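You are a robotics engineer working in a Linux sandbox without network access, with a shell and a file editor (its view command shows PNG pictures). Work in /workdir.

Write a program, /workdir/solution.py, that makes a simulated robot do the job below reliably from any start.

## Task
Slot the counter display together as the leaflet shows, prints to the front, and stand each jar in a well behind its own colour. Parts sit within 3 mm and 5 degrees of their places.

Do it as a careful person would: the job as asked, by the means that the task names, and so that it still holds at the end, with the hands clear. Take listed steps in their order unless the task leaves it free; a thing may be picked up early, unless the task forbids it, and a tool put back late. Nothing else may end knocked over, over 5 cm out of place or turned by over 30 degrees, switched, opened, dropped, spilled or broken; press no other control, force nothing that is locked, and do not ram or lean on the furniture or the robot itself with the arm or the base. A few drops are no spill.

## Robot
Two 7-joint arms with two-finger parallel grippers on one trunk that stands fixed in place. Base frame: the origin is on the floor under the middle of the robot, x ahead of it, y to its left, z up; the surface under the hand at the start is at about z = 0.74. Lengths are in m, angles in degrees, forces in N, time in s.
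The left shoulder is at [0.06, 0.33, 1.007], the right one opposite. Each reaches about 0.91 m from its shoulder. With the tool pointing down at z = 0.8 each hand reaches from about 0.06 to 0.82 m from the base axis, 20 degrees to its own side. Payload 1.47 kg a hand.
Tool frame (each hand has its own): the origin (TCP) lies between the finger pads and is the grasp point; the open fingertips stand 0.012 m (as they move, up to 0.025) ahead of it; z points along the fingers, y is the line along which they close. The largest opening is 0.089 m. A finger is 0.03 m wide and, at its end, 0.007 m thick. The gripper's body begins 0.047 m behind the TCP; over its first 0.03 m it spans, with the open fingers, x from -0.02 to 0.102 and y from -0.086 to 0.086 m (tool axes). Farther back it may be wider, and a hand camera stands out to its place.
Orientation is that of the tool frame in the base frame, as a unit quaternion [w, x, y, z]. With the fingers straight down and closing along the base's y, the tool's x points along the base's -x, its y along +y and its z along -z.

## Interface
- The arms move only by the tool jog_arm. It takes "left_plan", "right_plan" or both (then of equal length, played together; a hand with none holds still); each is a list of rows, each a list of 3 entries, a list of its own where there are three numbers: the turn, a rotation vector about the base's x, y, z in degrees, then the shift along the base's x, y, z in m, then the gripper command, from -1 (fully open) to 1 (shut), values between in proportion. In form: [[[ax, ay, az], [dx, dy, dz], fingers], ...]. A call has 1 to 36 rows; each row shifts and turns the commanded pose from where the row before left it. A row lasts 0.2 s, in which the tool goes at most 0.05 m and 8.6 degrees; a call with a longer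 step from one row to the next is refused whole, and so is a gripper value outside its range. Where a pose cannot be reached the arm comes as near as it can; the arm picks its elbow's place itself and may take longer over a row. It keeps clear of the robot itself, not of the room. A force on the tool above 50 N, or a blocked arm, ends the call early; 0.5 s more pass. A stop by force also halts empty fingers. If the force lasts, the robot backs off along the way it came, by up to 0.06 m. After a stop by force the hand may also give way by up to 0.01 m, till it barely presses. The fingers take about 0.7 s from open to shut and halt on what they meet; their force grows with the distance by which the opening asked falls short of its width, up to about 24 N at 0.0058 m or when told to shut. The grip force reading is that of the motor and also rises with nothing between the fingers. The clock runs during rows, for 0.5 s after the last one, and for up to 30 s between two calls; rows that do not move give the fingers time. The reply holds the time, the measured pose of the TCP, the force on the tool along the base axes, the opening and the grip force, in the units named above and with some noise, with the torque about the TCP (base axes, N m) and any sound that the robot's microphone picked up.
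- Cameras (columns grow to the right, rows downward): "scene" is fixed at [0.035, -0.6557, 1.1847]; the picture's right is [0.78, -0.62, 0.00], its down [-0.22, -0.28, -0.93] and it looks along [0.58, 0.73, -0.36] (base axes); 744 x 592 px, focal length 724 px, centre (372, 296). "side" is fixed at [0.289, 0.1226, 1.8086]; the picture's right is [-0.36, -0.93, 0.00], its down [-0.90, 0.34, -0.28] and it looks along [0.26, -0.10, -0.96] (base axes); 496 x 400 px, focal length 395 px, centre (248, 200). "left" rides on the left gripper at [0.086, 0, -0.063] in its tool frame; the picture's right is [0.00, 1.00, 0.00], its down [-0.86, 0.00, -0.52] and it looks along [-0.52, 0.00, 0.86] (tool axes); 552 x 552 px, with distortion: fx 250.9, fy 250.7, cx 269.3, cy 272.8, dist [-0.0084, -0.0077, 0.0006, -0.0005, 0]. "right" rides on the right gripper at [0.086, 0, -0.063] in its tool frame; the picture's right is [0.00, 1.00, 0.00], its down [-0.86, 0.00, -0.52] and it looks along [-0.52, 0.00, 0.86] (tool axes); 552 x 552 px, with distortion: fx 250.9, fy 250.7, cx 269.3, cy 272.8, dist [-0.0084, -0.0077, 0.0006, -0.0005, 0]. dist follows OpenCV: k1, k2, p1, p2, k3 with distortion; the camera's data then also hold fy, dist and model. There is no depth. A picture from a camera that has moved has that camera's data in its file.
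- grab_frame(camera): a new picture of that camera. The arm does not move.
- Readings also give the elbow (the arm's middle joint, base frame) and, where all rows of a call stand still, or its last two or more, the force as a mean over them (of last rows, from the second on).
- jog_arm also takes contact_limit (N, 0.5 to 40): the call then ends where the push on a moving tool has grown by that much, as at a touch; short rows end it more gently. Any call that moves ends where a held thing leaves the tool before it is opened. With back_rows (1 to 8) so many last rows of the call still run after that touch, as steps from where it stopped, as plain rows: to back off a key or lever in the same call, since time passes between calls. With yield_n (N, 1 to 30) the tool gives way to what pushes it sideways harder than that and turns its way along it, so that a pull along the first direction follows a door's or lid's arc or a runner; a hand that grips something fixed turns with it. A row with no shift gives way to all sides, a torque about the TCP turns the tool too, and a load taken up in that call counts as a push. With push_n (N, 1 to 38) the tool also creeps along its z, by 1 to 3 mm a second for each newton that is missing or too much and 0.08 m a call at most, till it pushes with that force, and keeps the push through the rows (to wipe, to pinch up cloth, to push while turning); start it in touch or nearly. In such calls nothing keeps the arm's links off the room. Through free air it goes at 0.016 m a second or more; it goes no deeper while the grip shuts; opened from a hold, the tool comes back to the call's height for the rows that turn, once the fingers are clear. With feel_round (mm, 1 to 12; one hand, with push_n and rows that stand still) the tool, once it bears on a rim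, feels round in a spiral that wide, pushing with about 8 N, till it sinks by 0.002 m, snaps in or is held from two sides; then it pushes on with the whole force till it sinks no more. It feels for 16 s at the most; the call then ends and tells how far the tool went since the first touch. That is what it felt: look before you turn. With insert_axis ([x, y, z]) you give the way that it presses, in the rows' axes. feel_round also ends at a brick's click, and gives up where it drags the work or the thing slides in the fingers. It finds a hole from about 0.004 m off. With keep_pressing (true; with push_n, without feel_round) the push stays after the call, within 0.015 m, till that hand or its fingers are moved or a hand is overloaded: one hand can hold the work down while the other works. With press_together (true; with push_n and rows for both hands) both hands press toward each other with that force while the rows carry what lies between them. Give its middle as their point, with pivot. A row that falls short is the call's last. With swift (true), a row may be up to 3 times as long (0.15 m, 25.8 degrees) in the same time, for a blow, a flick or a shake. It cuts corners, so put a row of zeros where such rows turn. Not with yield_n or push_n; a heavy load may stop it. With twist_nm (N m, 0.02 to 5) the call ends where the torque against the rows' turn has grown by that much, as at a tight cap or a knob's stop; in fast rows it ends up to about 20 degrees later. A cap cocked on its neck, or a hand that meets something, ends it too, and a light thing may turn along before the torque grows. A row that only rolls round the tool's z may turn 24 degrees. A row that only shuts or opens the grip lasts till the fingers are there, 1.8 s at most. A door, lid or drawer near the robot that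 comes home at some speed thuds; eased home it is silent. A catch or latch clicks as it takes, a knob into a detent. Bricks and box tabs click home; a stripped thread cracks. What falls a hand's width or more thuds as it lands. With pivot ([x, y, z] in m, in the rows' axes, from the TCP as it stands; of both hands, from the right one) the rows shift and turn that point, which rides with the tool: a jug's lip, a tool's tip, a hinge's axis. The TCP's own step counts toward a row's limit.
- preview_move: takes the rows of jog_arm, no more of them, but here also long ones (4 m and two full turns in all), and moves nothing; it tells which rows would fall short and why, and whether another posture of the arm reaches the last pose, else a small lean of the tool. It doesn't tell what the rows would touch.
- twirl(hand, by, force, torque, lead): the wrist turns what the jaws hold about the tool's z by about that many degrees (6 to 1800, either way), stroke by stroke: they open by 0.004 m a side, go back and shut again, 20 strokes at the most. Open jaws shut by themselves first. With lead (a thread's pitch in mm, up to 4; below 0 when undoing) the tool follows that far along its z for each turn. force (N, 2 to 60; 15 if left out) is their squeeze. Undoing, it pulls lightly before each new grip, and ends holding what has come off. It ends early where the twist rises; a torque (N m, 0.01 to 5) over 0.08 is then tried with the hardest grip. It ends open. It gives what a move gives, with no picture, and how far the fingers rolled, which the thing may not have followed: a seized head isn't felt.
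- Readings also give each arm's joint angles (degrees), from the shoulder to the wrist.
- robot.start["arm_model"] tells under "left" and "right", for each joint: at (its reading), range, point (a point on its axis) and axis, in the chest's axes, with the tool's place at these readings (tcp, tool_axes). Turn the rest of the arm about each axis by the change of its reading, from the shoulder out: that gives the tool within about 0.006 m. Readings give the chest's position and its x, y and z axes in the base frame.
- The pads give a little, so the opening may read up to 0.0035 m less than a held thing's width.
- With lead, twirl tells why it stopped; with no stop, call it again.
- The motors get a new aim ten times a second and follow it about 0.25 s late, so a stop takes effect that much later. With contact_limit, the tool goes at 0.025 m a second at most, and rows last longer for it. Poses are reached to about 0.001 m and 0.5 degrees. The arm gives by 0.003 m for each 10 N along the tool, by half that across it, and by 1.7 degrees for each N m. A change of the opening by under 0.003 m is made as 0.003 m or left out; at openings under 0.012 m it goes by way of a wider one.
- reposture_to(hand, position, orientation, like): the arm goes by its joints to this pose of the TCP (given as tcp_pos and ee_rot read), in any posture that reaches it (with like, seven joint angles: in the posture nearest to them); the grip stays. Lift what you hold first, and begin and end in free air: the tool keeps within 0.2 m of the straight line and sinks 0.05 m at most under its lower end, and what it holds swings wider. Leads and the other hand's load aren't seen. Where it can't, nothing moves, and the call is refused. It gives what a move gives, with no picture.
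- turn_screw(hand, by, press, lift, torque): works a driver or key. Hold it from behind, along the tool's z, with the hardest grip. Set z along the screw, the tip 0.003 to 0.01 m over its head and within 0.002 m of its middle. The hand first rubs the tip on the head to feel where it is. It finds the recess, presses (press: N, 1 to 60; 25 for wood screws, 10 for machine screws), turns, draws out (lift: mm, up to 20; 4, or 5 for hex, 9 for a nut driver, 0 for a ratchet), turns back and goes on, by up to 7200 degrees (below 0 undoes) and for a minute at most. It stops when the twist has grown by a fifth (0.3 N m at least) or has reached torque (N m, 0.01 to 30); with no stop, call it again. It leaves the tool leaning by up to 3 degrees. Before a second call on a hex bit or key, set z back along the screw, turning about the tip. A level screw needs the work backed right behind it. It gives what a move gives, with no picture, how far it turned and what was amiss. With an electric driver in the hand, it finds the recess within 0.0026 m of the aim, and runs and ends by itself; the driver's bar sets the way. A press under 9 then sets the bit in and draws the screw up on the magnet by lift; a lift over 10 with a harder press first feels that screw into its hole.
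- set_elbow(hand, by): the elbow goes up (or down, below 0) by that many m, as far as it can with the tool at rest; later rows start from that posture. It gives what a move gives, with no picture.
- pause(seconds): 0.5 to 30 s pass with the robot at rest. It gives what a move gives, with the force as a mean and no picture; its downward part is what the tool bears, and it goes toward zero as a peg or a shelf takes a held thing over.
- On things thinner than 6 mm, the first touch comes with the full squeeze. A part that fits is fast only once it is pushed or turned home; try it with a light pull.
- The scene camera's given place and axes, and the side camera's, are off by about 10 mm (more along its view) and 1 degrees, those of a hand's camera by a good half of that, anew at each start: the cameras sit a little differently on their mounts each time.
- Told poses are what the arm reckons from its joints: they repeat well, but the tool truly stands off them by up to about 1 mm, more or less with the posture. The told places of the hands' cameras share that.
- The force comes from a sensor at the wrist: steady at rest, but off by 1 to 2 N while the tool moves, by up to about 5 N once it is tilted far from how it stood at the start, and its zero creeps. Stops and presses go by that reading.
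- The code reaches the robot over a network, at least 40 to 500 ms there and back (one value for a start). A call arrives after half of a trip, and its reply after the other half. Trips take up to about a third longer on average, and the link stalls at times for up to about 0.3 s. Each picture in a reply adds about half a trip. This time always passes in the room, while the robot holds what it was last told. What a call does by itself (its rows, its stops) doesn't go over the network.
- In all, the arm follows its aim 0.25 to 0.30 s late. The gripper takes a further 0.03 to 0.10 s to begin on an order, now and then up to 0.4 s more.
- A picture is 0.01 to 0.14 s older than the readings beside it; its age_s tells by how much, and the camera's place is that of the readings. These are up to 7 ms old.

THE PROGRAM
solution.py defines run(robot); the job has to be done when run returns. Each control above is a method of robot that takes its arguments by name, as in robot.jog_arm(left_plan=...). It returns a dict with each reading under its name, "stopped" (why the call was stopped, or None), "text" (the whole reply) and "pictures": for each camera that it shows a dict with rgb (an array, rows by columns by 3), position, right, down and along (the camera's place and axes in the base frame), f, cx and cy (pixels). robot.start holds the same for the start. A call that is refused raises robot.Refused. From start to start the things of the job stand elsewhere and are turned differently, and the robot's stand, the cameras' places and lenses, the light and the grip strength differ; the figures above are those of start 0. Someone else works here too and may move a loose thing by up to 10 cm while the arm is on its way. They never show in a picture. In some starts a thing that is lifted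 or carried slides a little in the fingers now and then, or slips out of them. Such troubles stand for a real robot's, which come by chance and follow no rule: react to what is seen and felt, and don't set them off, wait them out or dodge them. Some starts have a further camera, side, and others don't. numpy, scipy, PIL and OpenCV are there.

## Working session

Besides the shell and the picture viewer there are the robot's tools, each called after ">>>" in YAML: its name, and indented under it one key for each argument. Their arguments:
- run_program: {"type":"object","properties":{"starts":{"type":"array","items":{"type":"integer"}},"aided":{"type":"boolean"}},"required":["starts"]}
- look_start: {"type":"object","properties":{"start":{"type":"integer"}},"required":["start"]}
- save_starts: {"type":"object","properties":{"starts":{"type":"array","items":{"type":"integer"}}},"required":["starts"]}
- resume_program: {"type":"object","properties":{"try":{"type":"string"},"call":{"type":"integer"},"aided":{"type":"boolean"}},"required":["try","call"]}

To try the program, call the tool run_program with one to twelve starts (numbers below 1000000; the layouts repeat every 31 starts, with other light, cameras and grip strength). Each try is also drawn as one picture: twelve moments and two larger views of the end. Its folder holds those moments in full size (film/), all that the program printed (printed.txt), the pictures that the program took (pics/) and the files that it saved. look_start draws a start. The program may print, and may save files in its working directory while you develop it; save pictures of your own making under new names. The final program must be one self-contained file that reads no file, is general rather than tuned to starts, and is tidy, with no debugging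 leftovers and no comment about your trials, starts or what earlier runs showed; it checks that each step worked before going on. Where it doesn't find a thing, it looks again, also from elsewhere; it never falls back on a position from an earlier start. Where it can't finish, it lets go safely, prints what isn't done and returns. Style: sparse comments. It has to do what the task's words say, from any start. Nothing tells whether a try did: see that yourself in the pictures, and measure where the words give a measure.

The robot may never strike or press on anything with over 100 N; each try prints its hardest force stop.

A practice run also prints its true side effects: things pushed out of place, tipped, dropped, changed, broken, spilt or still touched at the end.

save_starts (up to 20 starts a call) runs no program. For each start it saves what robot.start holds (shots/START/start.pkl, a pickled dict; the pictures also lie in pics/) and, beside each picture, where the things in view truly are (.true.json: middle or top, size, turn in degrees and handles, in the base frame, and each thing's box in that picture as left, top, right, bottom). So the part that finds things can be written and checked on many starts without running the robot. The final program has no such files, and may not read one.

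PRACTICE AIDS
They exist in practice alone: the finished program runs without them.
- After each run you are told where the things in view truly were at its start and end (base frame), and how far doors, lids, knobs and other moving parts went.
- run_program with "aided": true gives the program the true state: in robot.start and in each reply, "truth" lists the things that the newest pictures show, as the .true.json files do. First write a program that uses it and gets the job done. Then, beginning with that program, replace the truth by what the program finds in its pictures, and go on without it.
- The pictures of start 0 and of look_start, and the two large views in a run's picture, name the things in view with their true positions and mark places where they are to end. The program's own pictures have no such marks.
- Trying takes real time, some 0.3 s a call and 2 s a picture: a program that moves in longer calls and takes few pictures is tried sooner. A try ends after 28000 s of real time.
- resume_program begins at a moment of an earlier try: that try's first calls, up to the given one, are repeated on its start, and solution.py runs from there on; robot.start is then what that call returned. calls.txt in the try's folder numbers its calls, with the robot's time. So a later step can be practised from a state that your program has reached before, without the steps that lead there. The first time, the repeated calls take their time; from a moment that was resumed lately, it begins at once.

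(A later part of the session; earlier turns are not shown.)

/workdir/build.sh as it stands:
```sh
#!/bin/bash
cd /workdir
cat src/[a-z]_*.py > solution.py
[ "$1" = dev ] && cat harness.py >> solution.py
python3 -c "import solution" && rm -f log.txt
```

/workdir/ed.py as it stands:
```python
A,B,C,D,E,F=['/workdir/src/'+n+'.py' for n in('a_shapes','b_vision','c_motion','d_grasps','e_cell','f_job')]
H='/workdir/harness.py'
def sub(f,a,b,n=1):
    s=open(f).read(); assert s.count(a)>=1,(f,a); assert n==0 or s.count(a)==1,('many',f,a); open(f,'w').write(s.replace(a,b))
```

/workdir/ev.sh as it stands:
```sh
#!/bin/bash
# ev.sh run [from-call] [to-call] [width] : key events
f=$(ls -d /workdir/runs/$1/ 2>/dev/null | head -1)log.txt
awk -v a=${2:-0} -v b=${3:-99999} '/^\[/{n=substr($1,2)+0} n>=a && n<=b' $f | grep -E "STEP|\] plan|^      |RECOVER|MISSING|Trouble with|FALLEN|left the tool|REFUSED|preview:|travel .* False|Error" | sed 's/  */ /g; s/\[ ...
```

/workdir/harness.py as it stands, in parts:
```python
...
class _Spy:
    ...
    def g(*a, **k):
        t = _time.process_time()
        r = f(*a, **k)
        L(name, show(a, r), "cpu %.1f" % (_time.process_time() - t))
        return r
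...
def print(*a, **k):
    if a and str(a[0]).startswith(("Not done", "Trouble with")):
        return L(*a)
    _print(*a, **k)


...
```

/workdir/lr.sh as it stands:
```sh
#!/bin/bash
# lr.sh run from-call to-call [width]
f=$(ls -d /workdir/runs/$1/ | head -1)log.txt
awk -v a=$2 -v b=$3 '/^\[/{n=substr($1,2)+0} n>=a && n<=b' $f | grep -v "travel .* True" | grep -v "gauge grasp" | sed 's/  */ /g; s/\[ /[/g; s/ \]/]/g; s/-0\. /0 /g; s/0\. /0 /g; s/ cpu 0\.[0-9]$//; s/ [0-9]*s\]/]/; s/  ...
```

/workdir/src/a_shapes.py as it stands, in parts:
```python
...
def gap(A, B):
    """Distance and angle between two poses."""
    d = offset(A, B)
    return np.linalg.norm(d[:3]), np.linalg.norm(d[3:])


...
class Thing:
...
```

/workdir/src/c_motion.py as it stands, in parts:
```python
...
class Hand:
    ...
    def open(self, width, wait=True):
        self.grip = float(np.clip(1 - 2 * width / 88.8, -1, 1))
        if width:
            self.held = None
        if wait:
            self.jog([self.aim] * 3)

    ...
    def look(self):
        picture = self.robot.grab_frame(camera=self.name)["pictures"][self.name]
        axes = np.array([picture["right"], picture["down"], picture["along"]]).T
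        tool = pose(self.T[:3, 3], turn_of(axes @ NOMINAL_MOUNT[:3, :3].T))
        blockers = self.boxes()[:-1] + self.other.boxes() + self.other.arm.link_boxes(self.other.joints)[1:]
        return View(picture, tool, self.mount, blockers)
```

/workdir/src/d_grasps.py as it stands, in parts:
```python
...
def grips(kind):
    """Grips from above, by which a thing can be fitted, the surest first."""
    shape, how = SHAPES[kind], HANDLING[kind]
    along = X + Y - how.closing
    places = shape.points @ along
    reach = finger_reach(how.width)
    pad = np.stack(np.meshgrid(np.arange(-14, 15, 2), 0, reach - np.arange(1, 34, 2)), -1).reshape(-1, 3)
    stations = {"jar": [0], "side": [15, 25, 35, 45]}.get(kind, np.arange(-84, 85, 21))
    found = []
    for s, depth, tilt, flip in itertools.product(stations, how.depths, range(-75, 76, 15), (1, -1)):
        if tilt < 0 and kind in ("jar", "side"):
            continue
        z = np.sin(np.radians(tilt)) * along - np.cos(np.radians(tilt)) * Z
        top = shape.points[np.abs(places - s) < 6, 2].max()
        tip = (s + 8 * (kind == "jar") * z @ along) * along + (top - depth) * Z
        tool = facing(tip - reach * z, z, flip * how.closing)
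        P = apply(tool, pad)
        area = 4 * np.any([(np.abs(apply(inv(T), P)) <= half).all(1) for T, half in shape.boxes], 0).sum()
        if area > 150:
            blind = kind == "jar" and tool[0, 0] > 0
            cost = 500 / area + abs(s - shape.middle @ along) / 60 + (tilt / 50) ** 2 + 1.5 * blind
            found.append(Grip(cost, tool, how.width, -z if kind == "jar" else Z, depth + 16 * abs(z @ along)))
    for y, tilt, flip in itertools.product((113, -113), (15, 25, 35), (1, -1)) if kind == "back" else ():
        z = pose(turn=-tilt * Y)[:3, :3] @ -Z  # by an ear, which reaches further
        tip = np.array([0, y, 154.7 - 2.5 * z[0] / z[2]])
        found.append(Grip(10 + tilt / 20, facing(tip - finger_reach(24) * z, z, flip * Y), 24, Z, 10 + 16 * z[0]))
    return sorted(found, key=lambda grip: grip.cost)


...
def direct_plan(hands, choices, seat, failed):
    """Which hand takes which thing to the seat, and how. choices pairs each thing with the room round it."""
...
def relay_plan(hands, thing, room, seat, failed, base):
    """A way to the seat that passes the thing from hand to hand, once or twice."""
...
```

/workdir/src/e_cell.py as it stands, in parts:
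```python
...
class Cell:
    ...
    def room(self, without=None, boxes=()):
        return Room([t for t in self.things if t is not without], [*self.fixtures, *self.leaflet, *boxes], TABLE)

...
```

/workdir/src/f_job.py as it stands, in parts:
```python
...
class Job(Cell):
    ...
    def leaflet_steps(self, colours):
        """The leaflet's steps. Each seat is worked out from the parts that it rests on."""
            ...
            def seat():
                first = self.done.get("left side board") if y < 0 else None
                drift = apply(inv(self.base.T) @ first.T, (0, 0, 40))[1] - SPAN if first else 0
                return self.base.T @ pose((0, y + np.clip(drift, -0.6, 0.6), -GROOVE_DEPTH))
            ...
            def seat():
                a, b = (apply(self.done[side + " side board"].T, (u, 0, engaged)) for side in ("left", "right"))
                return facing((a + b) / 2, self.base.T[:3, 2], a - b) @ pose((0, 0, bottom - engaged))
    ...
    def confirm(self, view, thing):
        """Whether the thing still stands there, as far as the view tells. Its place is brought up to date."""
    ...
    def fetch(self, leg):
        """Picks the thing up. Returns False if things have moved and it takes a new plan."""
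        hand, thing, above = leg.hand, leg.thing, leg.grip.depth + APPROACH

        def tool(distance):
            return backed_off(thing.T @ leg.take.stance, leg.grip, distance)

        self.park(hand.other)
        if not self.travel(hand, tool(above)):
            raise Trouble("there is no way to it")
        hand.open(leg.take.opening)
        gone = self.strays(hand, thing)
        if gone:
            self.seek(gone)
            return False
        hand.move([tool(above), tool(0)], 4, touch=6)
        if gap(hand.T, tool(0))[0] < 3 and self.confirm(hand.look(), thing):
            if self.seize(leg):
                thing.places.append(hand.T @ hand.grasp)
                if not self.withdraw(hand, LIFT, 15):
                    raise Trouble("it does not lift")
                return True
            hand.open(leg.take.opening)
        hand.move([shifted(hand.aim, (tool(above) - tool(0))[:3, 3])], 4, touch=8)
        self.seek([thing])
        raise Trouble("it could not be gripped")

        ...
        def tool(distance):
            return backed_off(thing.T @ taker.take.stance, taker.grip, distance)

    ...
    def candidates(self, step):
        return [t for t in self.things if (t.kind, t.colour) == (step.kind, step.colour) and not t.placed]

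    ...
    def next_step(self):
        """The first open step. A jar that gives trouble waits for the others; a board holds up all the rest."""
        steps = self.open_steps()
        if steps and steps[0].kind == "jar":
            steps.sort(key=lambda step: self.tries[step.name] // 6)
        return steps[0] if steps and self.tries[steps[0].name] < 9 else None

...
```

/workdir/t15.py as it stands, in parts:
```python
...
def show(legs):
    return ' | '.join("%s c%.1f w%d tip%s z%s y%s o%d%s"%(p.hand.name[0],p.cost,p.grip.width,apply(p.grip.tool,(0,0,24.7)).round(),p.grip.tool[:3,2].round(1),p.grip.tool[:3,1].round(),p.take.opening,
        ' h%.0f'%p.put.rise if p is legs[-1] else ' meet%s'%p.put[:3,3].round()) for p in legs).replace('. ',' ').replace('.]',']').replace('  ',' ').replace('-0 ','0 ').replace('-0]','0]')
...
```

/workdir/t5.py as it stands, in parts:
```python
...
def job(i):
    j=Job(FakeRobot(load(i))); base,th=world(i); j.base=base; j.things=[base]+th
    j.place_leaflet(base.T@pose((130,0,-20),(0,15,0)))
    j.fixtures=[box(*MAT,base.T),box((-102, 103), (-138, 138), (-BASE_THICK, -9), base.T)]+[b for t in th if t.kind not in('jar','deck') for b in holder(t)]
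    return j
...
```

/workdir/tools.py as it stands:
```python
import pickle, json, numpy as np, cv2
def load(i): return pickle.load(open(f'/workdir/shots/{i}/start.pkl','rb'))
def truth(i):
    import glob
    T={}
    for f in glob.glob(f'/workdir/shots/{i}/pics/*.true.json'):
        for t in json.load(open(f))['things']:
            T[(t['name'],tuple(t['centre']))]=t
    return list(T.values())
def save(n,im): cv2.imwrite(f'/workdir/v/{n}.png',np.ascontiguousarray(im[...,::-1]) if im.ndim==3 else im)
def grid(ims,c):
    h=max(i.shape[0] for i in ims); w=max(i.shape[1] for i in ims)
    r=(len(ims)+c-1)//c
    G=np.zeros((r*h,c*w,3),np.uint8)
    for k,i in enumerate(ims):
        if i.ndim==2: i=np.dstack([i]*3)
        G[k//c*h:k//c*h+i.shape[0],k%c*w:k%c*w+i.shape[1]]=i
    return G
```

>>> run_program:
  starts: [98,101,102,110,111,112,113,114]
  aided: true

```text
start 98: the program ran to its end; ended at 1408 s after 732 calls; force stops 0; side effects: none; picture: runs/021_start98/film.png
truly, at the start (base frame, m): stepped side board middle [0.723, -0.107, 0.816], turned -90.0 degrees; stepped side board middle [0.723, -0.155, 0.816], turned -90.0 degrees; jar deck middle [0.541, 0.383, 0.756], turned 97.0 degrees; jar deck middle [0.567, 0.065, 0.756], turned -90.0 degrees; low front board middle [0.635, 0.35, 0.771], turned -90.0 degrees; riser board middle [0.746, 0.35, 0.793], turned -90.0 degrees; tall back board middle [0.802, 0.35, 0.831], turned -90.0 degrees; header sign middle [0.69, 0.35, 0.794], turned -90.0 degrees; pine bath salts jar middle [0.773, -0.227, 0.777], turned -149.0 degrees; lemon bath salts jar middle [0.64, -0.3, 0.777], turned -77.0 degrees; rose bath salts jar middle [0.57, -0.14, 0.777], turned -100.0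 degrees; lake bath salts jar middle [0.772, -0.305, 0.777], turned 175.0 degrees; pine bath salts jar middle [0.64, -0.22, 0.777], turned -96.0 degrees; lemon bath salts jar middle [0.71, -0.3, 0.777], turned -69.0 degrees; rose bath salts jar middle [0.71, -0.22, 0.777], turned -92.0 degrees; lake bath salts jar middle [0.57, -0.26, 0.777], turned -115.0 degrees
truly, at the end (base frame, m): stepped side board middle [0.721, 0.175, 0.822], turned -90.0 degrees; stepped side board middle [0.721, -0.045, 0.822], turned -90.0 degrees; jar deck middle [0.756, 0.065, 0.851], turned -90.0 degrees; jar deck middle [0.682, 0.066, 0.806], turned -90.0 degrees; low front board middle [0.65, 0.065, 0.791], turned -90.0 degrees; riser board middle [0.722, 0.065, 0.813], turned -90.0 degrees; tall back board middle [0.789, 0.065, 0.851], turned -90.0 degrees; header sign middle [0.789, 0.065, 0.951], turned -90.0 degrees; pine bath salts jar middle [0.681, 0.144, 0.831], turned -95.0 degrees; lemon bath salts jar middle [0.755, 0.091, 0.876], turned -1.0 degrees; rose bath salts jar middle [0.755, 0.04, 0.876], turned -100.0 degrees; lake bath salts jar middle [0.682, -0.011, 0.831], turned -163.0 degrees; pine bath salts jar middle [0.756, 0.143, 0.876], turned -171.0 degrees; lemon bath salts jar middle [0.682, 0.092, 0.831], turned -23.0 degrees; rose bath salts jar middle [0.683, 0.04, 0.831], turned -70.0 degrees; lake bath salts jar middle [0.756, -0.012, 0.876], turned -39.0 degrees
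relay3; R185:icnbg; R361:tlhwsoiw; relay2; R442:trhwsoiw; relay2; done 16 real 1467

start 101: the program ran to its end; ended at 1234 s after 609 calls; force stops 0; side effects: none; picture: runs/021_start101/film.png
truly, at the start (base frame, m): stepped side board middle [0.673, -0.107, 0.816], turned -90.0 degrees; stepped side board middle [0.673, -0.155, 0.816], turned -90.0 degrees; jar deck middle [0.478, 0.328, 0.756], turned -88.0 degrees; jar deck middle [0.517, 0.065, 0.756], turned -90.0 degrees; low front board middle [0.585, 0.35, 0.771], turned -90.0 degrees; riser board middle [0.696, 0.35, 0.793], turned -90.0 degrees; tall back board middle [0.752, 0.35, 0.831], turned -90.0 degrees; header sign middle [0.64, 0.35, 0.794], turned -90.0 degrees; pine bath salts jar middle [0.73, -0.22, 0.777], turned -104.0 degrees; lemon bath salts jar middle [0.59, -0.3, 0.777], turned -77.0 degrees; rose bath salts jar middle [0.52, -0.14, 0.777], turned -100.0 degrees; lake bath salts jar middle [0.73, -0.3, 0.777], turned -73.0 degrees; pine bath salts jar middle [0.59, -0.22, 0.777], turned -96.0 degrees; lemon bath salts jar middle [0.66, -0.3, 0.777], turned -69.0 degrees; rose bath salts jar middle [0.66, -0.22, 0.777], turned -92.0 degrees; lake bath salts jar middle [0.52, -0.26, 0.777], turned -115.0 degrees
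truly, at the end (base frame, m): stepped side board middle [0.67, 0.176, 0.822], turned -90.0 degrees; stepped side board middle [0.67, -0.044, 0.822], turned -90.0 degrees; jar deck middle [0.631, 0.065, 0.806], turned -90.0 degrees; jar deck middle [0.705, 0.066, 0.851], turned -90.0 degrees; low front board middle [0.599, 0.066, 0.791], turned -90.0 degrees; riser board middle [0.672, 0.066, 0.813], turned -90.0 degrees; tall back board middle [0.738, 0.066, 0.851], turned -90.0 degrees; header sign middle [0.738, 0.066, 0.951], turned -90.0 degrees; pine bath salts jar middle [0.632, 0.144, 0.831], turned -69.0 degrees; lemon bath salts jar middle [0.706, 0.092, 0.876], turned -1.0 degrees; rose bath salts jar middle [0.706, 0.04, 0.876], turned -83.0 degrees; lake bath salts jar middle [0.632, -0.013, 0.831], turned -60.0 degrees; pine bath salts jar middle [0.704, 0.145, 0.876], turned -34.0 degrees; lemon bath salts jar middle [0.63, 0.091, 0.831], turned 55.0 degrees; rose bath salts jar middle [0.631, 0.04, 0.831], turned -79.0 degrees; lake bath salts jar middle [0.705, -0.012, 0.876], turned -34.0 degrees
R488:trhwsoiw; done 16 real 1269

start 102: the program ran to its end; ended at 1040 s after 565 calls; force stops 0; side effects: none; picture: runs/021_start102/film.png
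truly, at the start (base frame, m): stepped side board middle [0.673, -0.157, 0.816], turned -90.0 degrees; stepped side board middle [0.673, -0.205, 0.816], turned -90.0 degrees; jar deck middle [0.517, 0.3, 0.756], turned -90.0 degrees; jar deck middle [0.517, 0.015, 0.756], turned -90.0 degrees; low front board middle [0.585, 0.3, 0.771], turned -90.0 degrees; riser board middle [0.696, 0.3, 0.793], turned -90.0 degrees; tall back board middle [0.752, 0.3, 0.831], turned -90.0 degrees; header sign middle [0.64, 0.3, 0.794], turned -90.0 degrees; pine bath salts jar middle [0.738, -0.251, 0.777], turned -127.0 degrees; lemon bath salts jar middle [0.59, -0.35, 0.777], turned -77.0 degrees; rose bath salts jar middle [0.52, -0.19, 0.777], turned -100.0 degrees; lake bath salts jar middle [0.743, -0.34, 0.777], turned -40.0 degrees; pine bath salts jar middle [0.59, -0.27, 0.777], turned -96.0 degrees; lemon bath salts jar middle [0.66, -0.35, 0.777], turned -69.0 degrees; rose bath salts jar middle [0.66, -0.27, 0.777], turned -92.0 degrees; lake bath salts jar middle [0.52, -0.31, 0.777], turned -115.0 degrees
truly, at the end (base frame, m): stepped side board middle [0.67, 0.125, 0.822], turned -90.0 degrees; stepped side board middle [0.67, -0.095, 0.822], turned -90.0 degrees; jar deck middle [0.706, 0.015, 0.851], turned 90.0 degrees; jar deck middle [0.632, 0.015, 0.806], turned -90.0 degrees; low front board middle [0.599, 0.015, 0.791], turned -90.0 degrees; riser board middle [0.672, 0.015, 0.813], turned -90.0 degrees; tall back board middle [0.738, 0.015, 0.851], turned -90.0 degrees; header sign middle [0.738, 0.015, 0.951], turned -90.0 degrees; pine bath salts jar middle [0.705, 0.094, 0.876], turned -83.0 degrees; lemon bath salts jar middle [0.631, 0.042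, 0.831], turned -120.0 degrees; rose bath salts jar middle [0.706, -0.01, 0.876], turned -35.0 degrees; lake bath salts jar middle [0.632, -0.063, 0.831], turned -24.0 degrees; pine bath salts jar middle [0.633, 0.094, 0.831], turned -27.0 degrees; lemon bath salts jar middle [0.707, 0.042, 0.876], turned -100.0 degrees; rose bath salts jar middle [0.633, -0.01, 0.831], turned -79.0 degrees; lake bath salts jar middle [0.706, -0.062, 0.876], turned -35.0 degrees
done 16 real 1130

start 110: the program ran to its end; ended at 1489 s after 770 calls; force stops 0; side effects: none; picture: runs/021_start110/film.png
truly, at the start (base frame, m): stepped side board middle [0.723, -0.207, 0.816], turned -90.0 degrees; stepped side board middle [0.723, -0.255, 0.816], turned -90.0 degrees; jar deck middle [0.567, 0.25, 0.756], turned -90.0 degrees; jar deck middle [0.567, -0.035, 0.756], turned -90.0 degrees; low front board middle [0.635, 0.25, 0.771], turned -90.0 degrees; riser board middle [0.746, 0.25, 0.793], turned -90.0 degrees; tall back board middle [0.802, 0.25, 0.831], turned -90.0 degrees; header sign middle [0.69, 0.25, 0.794], turned -90.0 degrees; pine bath salts jar middle [0.78, -0.32, 0.777], turned -104.0 degrees; lemon bath salts jar middle [0.64, -0.4, 0.777], turned -77.0 degrees; rose bath salts jar middle [0.57, -0.24, 0.777], turned -100.0 degrees; lake bath salts jar middle [0.78, -0.4, 0.777], turned -73.0 degrees; pine bath salts jar middle [0.63, -0.334, 0.777], turned -23.0 degrees; lemon bath salts jar middle [0.71, -0.4, 0.777], turned -69.0 degrees; rose bath salts jar middle [0.71, -0.32, 0.777], turned -92.0 degrees; lake bath salts jar middle [0.57, -0.36, 0.777], turned -115.0 degrees
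truly, at the end (base frame, m): stepped side board middle [0.721, 0.075, 0.822], turned -90.0 degrees; stepped side board middle [0.721, -0.145, 0.822], turned -90.0 degrees; jar deck middle [0.756, -0.034, 0.851], turned -90.0 degrees; jar deck middle [0.682, -0.034, 0.806], turned -90.0 degrees; low front board middle [0.649, -0.035, 0.791], turned -90.0 degrees; riser board middle [0.723, -0.034, 0.813], turned -90.0 degrees; tall back board middle [0.789, -0.035, 0.851], turned -90.0 degrees; header sign middle [0.789, -0.035, 0.951], turned -90.0 degrees; pine bath salts jar middle [0.754, 0.044, 0.876], turned -60.0 degrees; lemon bath salts jar middle [0.755, -0.009, 0.876], turned -120.0 degrees; rose bath salts jar middle [0.683, -0.06, 0.831], turned -83.0 degrees; lake bath salts jar middle [0.757, -0.112, 0.876], turned -65.0 degrees; pine bath salts jar middle [0.682, 0.043, 0.831], turned -74.0 degrees; lemon bath salts jar middle [0.682, -0.009, 0.831], turned -20.0 degrees; rose bath salts jar middle [0.756, -0.061, 0.876], turned -55.0 degrees; lake bath salts jar middle [0.682, -0.112, 0.831], turned -31.0 degrees
R182:trhwsoiw; R328:tlhwsoiw; R385:icnbg; R618:trhwsoiw; R704:idnl; done 16 real 1655

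start 111: the program ran to its end; ended at 1255 s after 593 calls; force stops 0; side effects: none; picture: runs/021_start111/film.png
truly, at the start (base frame, m): stepped side board middle [0.623, -0.107, 0.816], turned -90.0 degrees; stepped side board middle [0.623, -0.155, 0.816], turned -90.0 degrees; jar deck middle [0.453, 0.426, 0.756], turned -81.0 degrees; jar deck middle [0.467, 0.065, 0.756], turned -90.0 degrees; low front board middle [0.535, 0.35, 0.771], turned -90.0 degrees; riser board middle [0.646, 0.35, 0.793], turned -90.0 degrees; tall back board middle [0.702, 0.35, 0.831], turned -90.0 degrees; header sign middle [0.59, 0.35, 0.794], turned -90.0 degrees; pine bath salts jar middle [0.68, -0.22, 0.777], turned -104.0 degrees; lemon bath salts jar middle [0.54, -0.3, 0.777], turned -77.0 degrees; rose bath salts jar middle [0.47, -0.14, 0.777], turned -100.0 degrees; lake bath salts jar middle [0.696, -0.295, 0.777], turned -58.0 degrees; pine bath salts jar middle [0.54, -0.22, 0.777], turned -96.0 degrees; lemon bath salts jar middle [0.61, -0.3, 0.777], turned -69.0 degrees; rose bath salts jar middle [0.61, -0.22, 0.777], turned -92.0 degrees; lake bath salts jar middle [0.47, -0.26, 0.777], turned -115.0 degrees
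truly, at the end (base frame, m): stepped side board middle [0.62, 0.175, 0.822], turned -90.0 degrees; stepped side board middle [0.621, -0.045, 0.822], turned -90.0 degrees; jar deck middle [0.656, 0.065, 0.851], turned -90.0 degrees; jar deck middle [0.582, 0.065, 0.806], turned -90.0 degrees; low front board middle [0.55, 0.065, 0.791], turned -90.0 degrees; riser board middle [0.622, 0.065, 0.813], turned -90.0 degrees; tall back board middle [0.688, 0.065, 0.851], turned -90.0 degrees; header sign middle [0.688, 0.065, 0.951], turned -90.0 degrees; pine bath salts jar middle [0.582, 0.144, 0.831], turned -65.0 degrees; lemon bath salts jar middle [0.583, 0.091, 0.831], turned -63.0 degrees; rose bath salts jar middle [0.657, 0.038, 0.876], turned -92.0 degrees; lake bath salts jar middle [0.582, -0.013, 0.831], turned -44.0 degrees; pine bath salts jar middle [0.657, 0.143, 0.876], turned -97.0 degrees; lemon bath salts jar middle [0.657, 0.092, 0.876], turned -18.0 degrees; rose bath salts jar middle [0.582, 0.039, 0.831], turned -79.0 degrees; lake bath salts jar middle [0.657, -0.012, 0.876], turned -91.0 degrees
R266:tlhwsoiw; done 16 real 1315

start 112: the program ran to its end; ended at 990 s after 565 calls; force stops 0; side effects: none; picture: runs/021_start112/film.png
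truly, at the start (base frame, m): stepped side board middle [0.623, -0.157, 0.816], turned -90.0 degrees; stepped side board middle [0.623, -0.205, 0.816], turned -90.0 degrees; jar deck middle [0.459, 0.334, 0.756], turned -87.0 degrees; jar deck middle [0.467, 0.015, 0.756], turned -90.0 degrees; low front board middle [0.535, 0.3, 0.771], turned -90.0 degrees; riser board middle [0.646, 0.3, 0.793], turned -90.0 degrees; tall back board middle [0.702, 0.3, 0.831], turned -90.0 degrees; header sign middle [0.59, 0.3, 0.794], turned -90.0 degrees; pine bath salts jar middle [0.68, -0.27, 0.777], turned -104.0 degrees; lemon bath salts jar middle [0.54, -0.35, 0.777], turned -77.0 degrees; rose bath salts jar middle [0.47, -0.19, 0.777], turned -100.0 degrees; lake bath salts jar middle [0.68, -0.35, 0.777], turned -73.0 degrees; pine bath salts jar middle [0.537, -0.286, 0.777], turned 14.0 degrees; lemon bath salts jar middle [0.61, -0.35, 0.777], turned -69.0 degrees; rose bath salts jar middle [0.602, -0.268, 0.777], turned -35.0 degrees; lake bath salts jar middle [0.47, -0.31, 0.777], turned -115.0 degrees
truly, at the end (base frame, m): stepped side board middle [0.621, 0.125, 0.822], turned -90.0 degrees; stepped side board middle [0.62, -0.095, 0.822], turned -90.0 degrees; jar deck middle [0.656, 0.015, 0.851], turned -90.0 degrees; jar deck middle [0.582, 0.015, 0.806], turned -90.0 degrees; low front board middle [0.549, 0.015, 0.791], turned -90.0 degrees; riser board middle [0.622, 0.015, 0.813], turned -90.0 degrees; tall back board middle [0.688, 0.015, 0.851], turned -90.0 degrees; header sign middle [0.688, 0.015, 0.951], turned -90.0 degrees; pine bath salts jar middle [0.656, 0.094, 0.876], turned -61.0 degrees; lemon bath salts jar middle [0.656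, 0.041, 0.876], turned 13.0 degrees; rose bath salts jar middle [0.655, -0.01, 0.876], turned -33.0 degrees; lake bath salts jar middle [0.582, -0.063, 0.831], turned -109.0 degrees; pine bath salts jar middle [0.582, 0.093, 0.831], turned 36.0 degrees; lemon bath salts jar middle [0.582, 0.04, 0.831], turned -113.0 degrees; rose bath salts jar middle [0.583, -0.011, 0.831], turned -20.0 degrees; lake bath salts jar middle [0.656, -0.063, 0.876], turned -91.0 degrees
done 16 real 1112

start 113: the program ran to its end; ended at 1262 s after 703 calls; force stops 0; side effects: none; picture: runs/021_start113/film.png
truly, at the start (base frame, m): stepped side board middle [0.623, -0.057, 0.816], turned -90.0 degrees; stepped side board middle [0.623, -0.105, 0.816], turned -90.0 degrees; jar deck middle [0.48, 0.5, 0.756], turned -95.0 degrees; jar deck middle [0.467, 0.115, 0.756], turned -90.0 degrees; low front board middle [0.535, 0.4, 0.771], turned -90.0 degrees; riser board middle [0.646, 0.4, 0.793], turned -90.0 degrees; tall back board middle [0.702, 0.4, 0.831], turned -90.0 degrees; header sign middle [0.59, 0.4, 0.794], turned -90.0 degrees; pine bath salts jar middle [0.68, -0.17, 0.777], turned -104.0 degrees; lemon bath salts jar middle [0.54, -0.25, 0.777], turned -77.0 degrees; rose bath salts jar middle [0.47, -0.09, 0.777], turned -100.0 degrees; lake bath salts jar middle [0.68, -0.25, 0.777], turned -73.0 degrees; pine bath salts jar middle [0.54, -0.17, 0.777], turned -96.0 degrees; lemon bath salts jar middle [0.61, -0.25, 0.777], turned -69.0 degrees; rose bath salts jar middle [0.61, -0.17, 0.777], turned -92.0 degrees; lake bath salts jar middle [0.48, -0.192, 0.777], turned 79.0 degrees
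truly, at the end (base frame, m): stepped side board middle [0.621, 0.225, 0.822], turned -90.0 degrees; stepped side board middle [0.621, 0.005, 0.822], turned -90.0 degrees; jar deck middle [0.582, 0.115, 0.806], turned -90.0 degrees; jar deck middle [0.656, 0.115, 0.851], turned -90.0 degrees; low front board middle [0.549, 0.115, 0.791], turned -90.0 degrees; riser board middle [0.623, 0.115, 0.813], turned -90.0 degrees; tall back board middle [0.688, 0.115, 0.851], turned -90.0 degrees; header sign middle [0.688, 0.115, 0.951], turned -90.0 degrees; pine bath salts jar middle [0.582, 0.194, 0.831], turned -59.0 degrees; lemon bath salts jar middle [0.655, 0.141, 0.876], turned 0.0 degrees; rose bath salts jar middle [0.657, 0.089, 0.876], turned -99.0 degrees; lake bath salts jar middle [0.656, 0.037, 0.876], turned -11.0 degrees; pine bath salts jar middle [0.656, 0.193, 0.876], turned -97.0 degrees; lemon bath salts jar middle [0.581, 0.141, 0.831], turned -117.0 degrees; rose bath salts jar middle [0.582, 0.089, 0.831], turned -93.0 degrees; lake bath salts jar middle [0.582, 0.036, 0.831], turned 80.0 degrees
R177:tlhwsoiw; R554:trhwsoiw; relay2; done 16 real 1319

start 114: the program ran to its end; ended at 1031 s after 553 calls; force stops 0; side effects: none; picture: runs/021_start114/film.png
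truly, at the start (base frame, m): stepped side board middle [0.623, -0.157, 0.816], turned -90.0 degrees; stepped side board middle [0.623, -0.205, 0.816], turned -90.0 degrees; jar deck middle [0.467, 0.3, 0.756], turned -90.0 degrees; jar deck middle [0.467, 0.015, 0.756], turned -90.0 degrees; low front board middle [0.535, 0.3, 0.771], turned -90.0 degrees; riser board middle [0.646, 0.3, 0.793], turned -90.0 degrees; tall back board middle [0.702, 0.3, 0.831], turned -90.0 degrees; header sign middle [0.59, 0.3, 0.794], turned -90.0 degrees; pine bath salts jar middle [0.68, -0.27, 0.777], turned -104.0 degrees; lemon bath salts jar middle [0.54, -0.35, 0.777], turned -77.0 degrees; rose bath salts jar middle [0.47, -0.19, 0.777], turned -100.0 degrees; lake bath salts jar middle [0.699, -0.362, 0.777], turned 42.0 degrees; pine bath salts jar middle [0.54, -0.27, 0.777], turned -96.0 degrees; lemon bath salts jar middle [0.61, -0.35, 0.777], turned -69.0 degrees; rose bath salts jar middle [0.61, -0.27, 0.777], turned -92.0 degrees; lake bath salts jar middle [0.453, -0.329, 0.777], turned -167.0 degrees
truly, at the end (base frame, m): stepped side board middle [0.62, 0.125, 0.822], turned -90.0 degrees; stepped side board middle [0.62, -0.095, 0.822], turned -90.0 degrees; jar deck middle [0.655, 0.014, 0.851], turned -90.0 degrees; jar deck middle [0.581, 0.015, 0.806], turned -90.0 degrees; low front board middle [0.549, 0.015, 0.791], turned -90.0 degrees; riser board middle [0.622, 0.015, 0.813], turned -90.0 degrees; tall back board middle [0.688, 0.015, 0.851], turned -90.0 degrees; header sign middle [0.687, 0.015, 0.951], turned -90.0 degrees; pine bath salts jar middle [0.655, 0.093, 0.876], turned -52.0 degrees; lemon bath salts jar middle [0.582,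 0.041, 0.831], turned 13.0 degrees; rose bath salts jar middle [0.655, -0.011, 0.876], turned -34.0 degrees; lake bath salts jar middle [0.581, -0.062, 0.831], turned 5.0 degrees; pine bath salts jar middle [0.582, 0.093, 0.831], turned -73.0 degrees; lemon bath salts jar middle [0.654, 0.042, 0.876], turned -109.0 degrees; rose bath salts jar middle [0.581, -0.011, 0.831], turned -78.0 degrees; lake bath salts jar middle [0.656, -0.064, 0.876], turned -145.0 degrees
done 16 real 1109
```

```bash
cd /workdir; for s in 98 101 110 111 113; do echo "== $s"; ./ev.sh 021_start$s 0 9999 130 | grep -E -B1 "RECOVER" | grep -v "^--" | grep -v "left the tool" | cut -c1-100; ./ev.sh 021_start$s 0 9999 130 | grep -E "FALLEN|Trouble with|MISSING"; done
```

```text
== 98
[185] FALLEN side [723.3 -155. 816.8] tilt 0 true [([720, 175, 822], 0), ([723, -155, 816], 0)]
[185] RECOVER Trouble('it could not be gripped')
[361] RECOVER Trouble('the left hand was stopped on its way')
[442] RECOVER Trouble('the right hand was stopped on its way')
[185] FALLEN side [723.3 -155. 816.8] tilt 0 true [([720, 175, 822], 0), ([723, -155, 816], 0)]
[185] Trouble with the right side board: it could not be gripped.
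[386] FALLEN header [647.3 350.1 771.3] tilt 100 true [([647, 350, 770], 101)]
[386] Trouble with the header: the left hand was stopped on its way.
[467] FALLEN pine [613.6 -104. 766.5] tilt 90 true [([773, -227, 777], 0), ([612, -104, 767], 90)]
[467] Trouble with the pine jar in the upper deck: the right hand was stopped on its way.
== 101
[488] RECOVER Trouble('the right hand was stopped on its way')
[111] FALLEN deck [478.4 328.5 756.4] tilt 17 true [([478, 328, 756], 17), ([517, 65, 756], 0)]
[513] FALLEN lemon [648.7 -340 765.8] tilt 88 true [([706, 92, 876], 0), ([647, -341, 767], 90)]
[513] Trouble with the lemon jar in the lower deck: the right hand was stopped on its way.
== 110
[182] RECOVER Trouble('the right hand was stopped on its way')
[328] RECOVER Trouble('the left hand was stopped on its way')
[385] FALLEN header [690 256.1 795.7] tilt 0 true [([690, 256, 794], 0)]
[385] RECOVER Trouble('it could not be gripped')
[618] RECOVER Trouble('the right hand was stopped on its way')
[704] RECOVER Trouble('it does not lift')
[206] FALLEN deck [566.9 249.9 758.3] tilt 1 true [([567, 250, 756], 0), ([682, -34, 806], 0)]
[206] Trouble with the upper deck: the right hand was stopped on its way.
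[353] FALLEN header [690.1 256.1 795.4] tilt 0 true [([690, 256, 794], 0)]
[353] Trouble with the header: the left hand was stopped on its way.
[385] FALLEN header [690 256.1 795.7] tilt 0 true [([690, 256, 794], 0)]
[385] Trouble with the header: it could not be gripped.
[495] MISSING [('lake', None)]
[519] FALLEN lake [571.2 -359. 777.1] tilt 0 true [([780, -400, 777], 0), ([570, -360, 777], 0)]
[640] FALLEN lemon [700.2 -336.1 777.4] tilt 0 true [([755, -9, 876], 0), ([699, -337, 777], 0)]
[640] Trouble with the lemon jar in the lower deck: the right hand was stopped on its way.
[726] FALLEN lake [571.8 -358.9 778.4] tilt 0 true [([757, -112, 876], 0), ([571, -360, 777], 0)]
[726] Trouble with the lake jar in the lower deck: it does not lift.
== 111
[266] RECOVER Trouble('the left hand was stopped on its way')
[288] FALLEN front [527.8 351.2 783.4] tilt 0 true [([527, 351, 785], 0)]
[288] Trouble with the front board: the left hand was stopped on its way.
== 113
[177] RECOVER Trouble('the left hand was stopped on its way')
[554] RECOVER Trouble('the right hand was stopped on its way')
[167] FALLEN deck [475. 181. 756.1] tilt 0 true [([480, 500, 756], 0), ([475, 181, 756], 0)]
[202] FALLEN deck [479.5 503.9 756.1] tilt 0 true [([480, 504, 756], 0), ([475, 181, 756], 0)]
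[202] Trouble with the lower deck: the left hand was stopped on its way.
[579] FALLEN lemon [640.1 -215.6 767.5] tilt 90 true [([655, 141, 876], 0), ([641, -215, 767], 90)]
[579] Trouble with the lemon jar in the lower deck: the right hand was stopped on its way.
```

```bash
cd /workdir; ./ev.sh 021_start98 0 200 170; ./lr.sh 021_start98 150 163 170; echo; ./lr.sh 021_start110 354 364 170; echo; ./lr.sh 021_start110 696 706 170
```

```text
[85] STEP 0 left side board
[85] plan thing [722.7 -106.6 750.1 -0.2 0 -0.1]
 left c1.8 w5 tip [-10.9 0 36.2] z [0.5 0 -0.9] y [0 -1. 0.] take w36 [0 0 0.] meet [645.8 -30.5 951.8 -88.2 68.4 42.2]
 right c3.6 w5 tip [27.3 0 33.] z [0 0 1.] y [0 1. 0.] take w36 [0 0 0.] meet [641.7 -42.5 962.9 -82.4 60.6 49.2]
 left c1.1 w5 tip [15. 0 59.] z [0.3 0 -1.] y [0 1. 0.] take w36 [0 0 0.] put h0.0 [0 0 0.]
[149] STEP 1 right side board
[149] plan thing [722.7 -154.6 750 -0.1 0 -0.]
 right c1.8 w5 tip [15. 0 59.] z [0.3 0 -1.] y [0 1. 0.] take w36 [0 0 0.] put h0.0 [0 0 0.]
[185] FALLEN side [723.3 -155. 816.8] tilt 0 true [([720, 175, 822], 0), ([723, -155, 816], 0)]
[185] RECOVER Trouble('it could not be gripped')
[185] Trouble with the right side board: it could not be gripped.
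[185] STEP 1 right side board
[185] plan thing [723.7 -155.1 749.8 0 -0.3 0.2]
 right c2.8 w5 tip [15. 0 59.] z [0.3 0 -1.] y [0 -1. -0.] take w36 [0 0 0.] put h0.0 [0 0 0.]
[151] jog l n16 [369.9 409.4 1089.9] F [-0.3 0.2 0.8] w12.9 J7 -136 
[153] jog r n20 [368.6 -409.7 1088.8] F [0 -0.5 0.7] w12.9 J7 -42 
[154] rep r n0 [369.9 -409.8 1089.8] F [-0.1 -0.6 0.3] w12.9 J7 -148 
[156] jog r n17 [731.9 -154.7 888.7] F [-0.4 -0.5 0.3] w12.9 J7 -155 
[157] jog r n2 [731.8 -154.6 889.1] F [-0.3 -0.7 0.3] w36.1 J7 -155 
[158] fit [158] side 0.67/91 [0.4 -0.2 -0.1 0.1 0 -0.]
[158] fit [158] rose 0.88/97
[159] jog r n17 c6 [732.1 -154.6 833.6] F [-0.6 -0.5 0.4] w36.1 J7 -153 
[160] fit [160] side 0.37/95 [-0.3 -0.3 -0.1 -0.7 0 -0.2]
[161] jog r n15 c8 [731.6 -155.3 889.4] F [-0.4 -0.6 0.] w36.1 J7 -155 
[163] jog r n17 [369.7 -409.8 1089.8] F [0.1 -0.4 0.3] w12.9 J7 -147 

[355] jog l n11 [369.4 408.9 1089.4] F [0.2 0.2 -0.3] w12.9 J7 -123 
[356] rep l n0 [370.2 410.4 1089.8] F [0.2 0 -0.1] w12.9 J7 55 
[358] jog l n13 [689.8 361.8 879.] F [-1.5 0.5 -0.7] w12.9 J7 55 
[359] jog l n2 [689.8 362.2 879.5] F [-0.9 0.3 -0.1] w35.9 J7 54 
[360] fit [360] header 0.63/35 [0.9 0 0 0 -0.4 0.1]
[361] jog l n19 c6 [690.4 361.4 811.7] F [-1.2 0.8 0.2] w35.9 J7 50 
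[362] fit [362] header 0.14/37 [0.9 0 0 0 -2.3 0.]
[363] jog l n17 c8 [689.7 361.6 878.6] F [-1.1 0.5 -0.2] w35.9 J7 54 

[696] jog l n22 [370.1 411.7 1090.4] F [0.1 0.1 -0.2] w12.9 J7 139 
[698] jog r n17 [563.1 -371.4 855.3] F [-0.4 0.5 0.8] w41.4 J7 -82 
[699] jog r n2 [563. -372.4 854.8] F [-0.5 -0.4 0.9] w57.7 J7 -82 
[700] fit [700] lake 0.86/94 [0.6 0 1.9 0.1 0 0.]
[701] jog r n12 c6 [568.8 -362.8 819.] F [-0.2 -0.4 0.8] w57.7 J7 -82 
[702] fit [702] lake 0.98/94 [0.5 0.2 0.7 0.1 0 0.]
[703] jog r n2 [568.9 -362.4 819.2] F [-1.1 -0.3 0.9] w35.5 J7 -83 
[704] jog r n5 c15 [569.3 -362.7 839.1] F [-0.5 -0.3 0.7] w0.0 J7 -83 stopped in row 5 (right hand): the held thing left the tool; the commanded pose is now the measured 
[704] RECOVER Trouble('it does not lift')
[705] jog r n11 c8 [565.4 -368.4 888.5] F [-0.4 -0.3 0.9] w0.0 J7 -81 
[705] put_back
```

```bash
cd /workdir; cat t21.py; python3 fv.py 021_start110 200 362 >/dev/null; cp v/f.png v/g1.png; python3 fv.py 021_start98 200 160; python3 -c "
import cv2,numpy as np
a=cv2.imread('v/g1.png');b=cv2.imread('v/f.png');print(a.shape,b.shape)
cv2.imwrite('v/g.png',np.hstack([a[:400,:400],b[:400,:400]]))"
```

```text
"""offline: plan for a FALLEN record: t21.py run call"""
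from t15 import *
from fv import loadfit
import dev,re
def case(run,n):
    r=pickle.load(open(f'runs/{run}/fit{n}.pkl','rb')); j=job(int(run.split('start')[1])); j.things=[]
    for k,c,T,p,tg in r['things']:
        o=Thing(k,T,c); o.placed=p; j.things.append(o)
        if tg: t=o
    j.base=[o for o in j.things if o.kind=='base'][0]; j.fixtures=r['fixtures']
    return j,t
if __name__=='__main__':
  for a in sys.argv[1:]:
    run,n=a.split(':'); j,t=case(run,int(n))
    legs,tm=plan(j,t,seat_for(j,t.kind,t.colour))
    print(a,t.kind,tm,show(legs) if legs else 'NONE',flush=True)
(400, 800, 3) (400, 800, 3)
```

View /workdir/v/g.png

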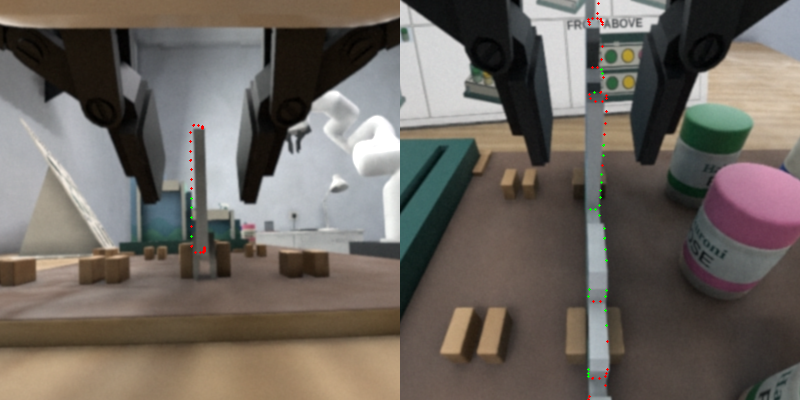

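```bash
cd /workdir; cat t15.py | head -40; cat > t24.py <<'E'
"""offline: plan from a state pickle: t24.py run:call"""
from t15 import *
import dev,solution as S
def state(run,n):
    s=pickle.load(open(f'runs/{run}/state{n}.pkl','rb')); j=job(int(run.split('start')[1])%31); j.things=[]
    for (k,c,T,p),pl in zip(s['things'],s['places']):
        o=Thing(k,T,c); o.placed=p; o.places=pl; j.things.append(o)
    j.base=j.things[0]; j.fixtures=s['fixtures']; j.leaflet=s['leaflet']; j.steps=j.leaflet_steps(s['colours'])
    return j
if __name__=='__main__':
  for a in sys.argv[1:]:
    run,n=a.split(':'); j=state(run,int(n)); step=j.next_step(); ts=j.candidates(step)
    d=direct_plan(j.hands,[(t,j.room(t)) for t in ts],step.seat(),[])
    print(step.name,'direct',show(d) if d else None)
    r=relay_plan(j.hands,ts[0],j.room(ts[0]),step.seat(),[],j.base.T[:3,3]); print('relay',show(r) if r else None)
E
python3 t24.py 021_start98:85
```

```text
"""offline: plans for saved fallen cases"""
from t5 import *
def show(legs):
    return ' | '.join("%s c%.1f w%d tip%s z%s y%s o%d%s"%(p.hand.name[0],p.cost,p.grip.width,apply(p.grip.tool,(0,0,24.7)).round(),p.grip.tool[:3,2].round(1),p.grip.tool[:3,1].round(),p.take.opening,
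        ' h%.0f'%p.put.rise if p is legs[-1] else ' meet%s'%p.put[:3,3].round()) for p in legs).replace('. ',' ').replace('.]',']').replace('  ',' ').replace('-0 ','0 ').replace('-0]','0]')
def plan(j,t,S):
    t0=time.time(); seat=j.base.T@S
    legs=direct_plan(j.hands,[(t,j.room(t))],seat,[]); t1=time.time()
    if not legs or legs[0].cost>20: legs=relay_plan(j.hands,t,j.room(t),seat,[],j.base.T[:3,3]) or legs
    return legs,'%.0f+%.0fs'%(t1-t0,time.time()-t1)
def seat_for(j,k,c):
    for kk,cc,S in STEPS:
        if (kk,cc)==(k,c) and not any(o.kind==k and o.placed and gap(o.T,j.base.T@S)[0]<8 for o in j.things): return S
if __name__=='__main__':
  for f in sorted(glob.glob('v/case_*.pkl')):
    i,th,(k,c,T)=pickle.load(open(f,'rb'))
    if len(sys.argv)>1 and k not in sys.argv[1:]: continue
    j=job(i); j.things=[]
    for kk,cc,TT,p in th: j.things.append(Thing(kk,TT,cc)); j.things[-1].placed=p
    j.base=[o for o in j.things if o.kind=='base'][0]; t=Thing(k,T,c); j.things.append(t)
    legs,tm=plan(j,t,seat_for(j,k,c))
    print(f[11:-4],k,tm,show(legs) if legs else 'NONE',flush=True)
left side board direct None
relay l c1.8 w5 tip[-11  0 36] z[ 0.5 0 -0.9] y[ 0 -1 0] o36 meet[646 -31 952] | r c3.6 w5 tip[27 0 33] z[0 0 1] y[0 1 0] o36 meet[642 -42 963] | l c1.1 w5 tip[15 0 59] z[ 0.3 0 -1 ] y[0 1 0] o36 h0
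```

```bash
cd /workdir; cat > e9.py <<'E'
from ed import *
sub(D,'''"side": [15, 25, 35, 45]}''','''"side": [-8, 15, 25, 35, 45]}''')
sub(F,'''        if gap(hand.T, tool(0))[0] < 3 and self.confirm(hand.look(), thing):
''','''        edge_on = leg.grip.width == 5  # then little of it shows between the fingers
        if gap(hand.T, tool(0))[0] < 3 and (self.confirm(hand.look(), thing) or edge_on):
''')
E
python3 e9.py; ./build.sh dev; python3 t24.py 021_start98:85 021_start110:$(ls runs/021_start110 | grep state | sed 's/state//; s/.pkl//' | sort -n | head -1); ./ev.sh 021_start98 0 999 150 | grep -A3 "plan" | grep -E "left|right" | head -20 | cut -c1-110
```

```text
left side board direct None
relay l c1.8 w5 tip[-11  0 36] z[ 0.5 0 -0.9] y[ 0 -1 0] o36 meet[646 -31 952] | r c3.6 w5 tip[27 0 33] z[0 0 1] y[0 1 0] o36 meet[642 -42 963] | l c1.1 w5 tip[15 0 59] z[ 0.3 0 -1 ] y[0 1 0] o36 h0
left side board direct r c5.2 w5 tip[-8 0 59] z[ 0.3 0 -1 ] y[0 1 0] o36 h0
relay r c1.7 w5 tip[12 0 61] z[ 0.3 0 -1 ] y[ 0 -1 0] o36 meet[642 -46 962] | l c3.6 w5 tip[27 0 33] z[0 0 1] y[0 1 0] o36 meet[641 -51 915] | r c1.4 w5 tip[15 0 59] z[ 0.5 0 -0.9] y[0 1 0] o36 h0
 left c1.8 w5 tip [-10.9 0 36.2] z [0.5 0 -0.9] y [0 -1. 0.] take w36 [0 0 0.] meet [645.8 -30.5 951.8 -88.2 6
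 right c3.6 w5 tip [27.3 0 33.] z [0 0 1.] y [0 1. 0.] take w36 [0 0 0.] meet [641.7 -42.5 962.9 -82.4 60.6 49
 left c1.1 w5 tip [15. 0 59.] z [0.3 0 -1.] y [0 1. 0.] take w36 [0 0 0.] put h0.0 [0 0 0.]
 right c1.8 w5 tip [15. 0 59.] z [0.3 0 -1.] y [0 1. 0.] take w36 [0 0 0.] put h0.0 [0 0 0.]
 right c2.8 w5 tip [15. 0 59.] z [0.3 0 -1.] y [0 -1. -0.] take w36 [0 0 0.] put h0.0 [0 0 0.]
 left c3.6 w54 tip [0 0 2.3] z [0 0 -1.] y [1. 0 0.] take w76 [0 0 0.] put h0.0 [0 0 0.]
 left c9.8 w54 tip [0 62.4 4.9] z [0 -0.3 -1.] y [1. 0 0.] take w76 [0 0 180.] put h0.0 [0 0 0.]
 left c14.1 w24 tip [0 113. 155.9] z [0.4 0 -0.9] y [0 -1. -0.] take w46 [0 0 0.] put h0.0 [0 0 0.]
 left c9.7 w5 tip [0 0 79.] z [0 -0.5 -0.9] y [-1. 0 0.] take w36 [0 0 0.] put h23.9 [0 0 0.]
 left c8.1 w5 tip [0 0 37.] z [0 0 -1.] y [-1. 0 -0.] take w22 [0 0 0.] put h10.8 [0 0 0.]
 left c15.6 w5 tip [0 42. 58.5] z [0 -0.9 -0.5] y [-1. 0 0.] take w36 [0 0 0.] put h1.6 [0 -5.5 0.]
[361] jog l n29 [696.9 387.8 923.2] F [-0.1 -0.3 1.2] w0.0 J7 -119 stopped in row 8 (left hand): the held thin
[361] RECOVER Trouble('the left hand was stopped on its way')
 left c4.6 w75 tip [-12.1 0 53.1] z [-1. 0 0.] y [0 0 -1.] take w88 [0 0 0.] meet [709.9 203.4 898.7 -42.1 -92
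 right c16.3 w5 tip [0 -84. 58.1] z [0 1. -0.3] y [1. 0 0.] take w36 [0 0 0.] put h1.6 [0 -5.5 0.]
 right c5.8 w36 tip [5.8 0 34.9] z [0.7 0 -0.7] y [0 1. 0.] take w58 [0 0 -75.] put h0.0 [0 0 0.]
[442] jog r n31 [656.7 -62.5 886.8] F [0.7 0.3 0.1] w0.0 J7 -71 stopped in row 13 (right hand): the held thing
[442] RECOVER Trouble('the right hand was stopped on its way')
 right c5.3 w36 tip [4.7 0 21.5] z [1. 0 0.3] y [0 1. 0.] take w58 [0 0 -15.] meet [654.1 -103.1 854.2 -29.1 2
 left c1.6 w36 tip [2.1 0 34.9] z [0.3 0 -1.] y [0 1. 0.] take w58 [0 0 -75.] put h0.0 [0 0 0.]
```

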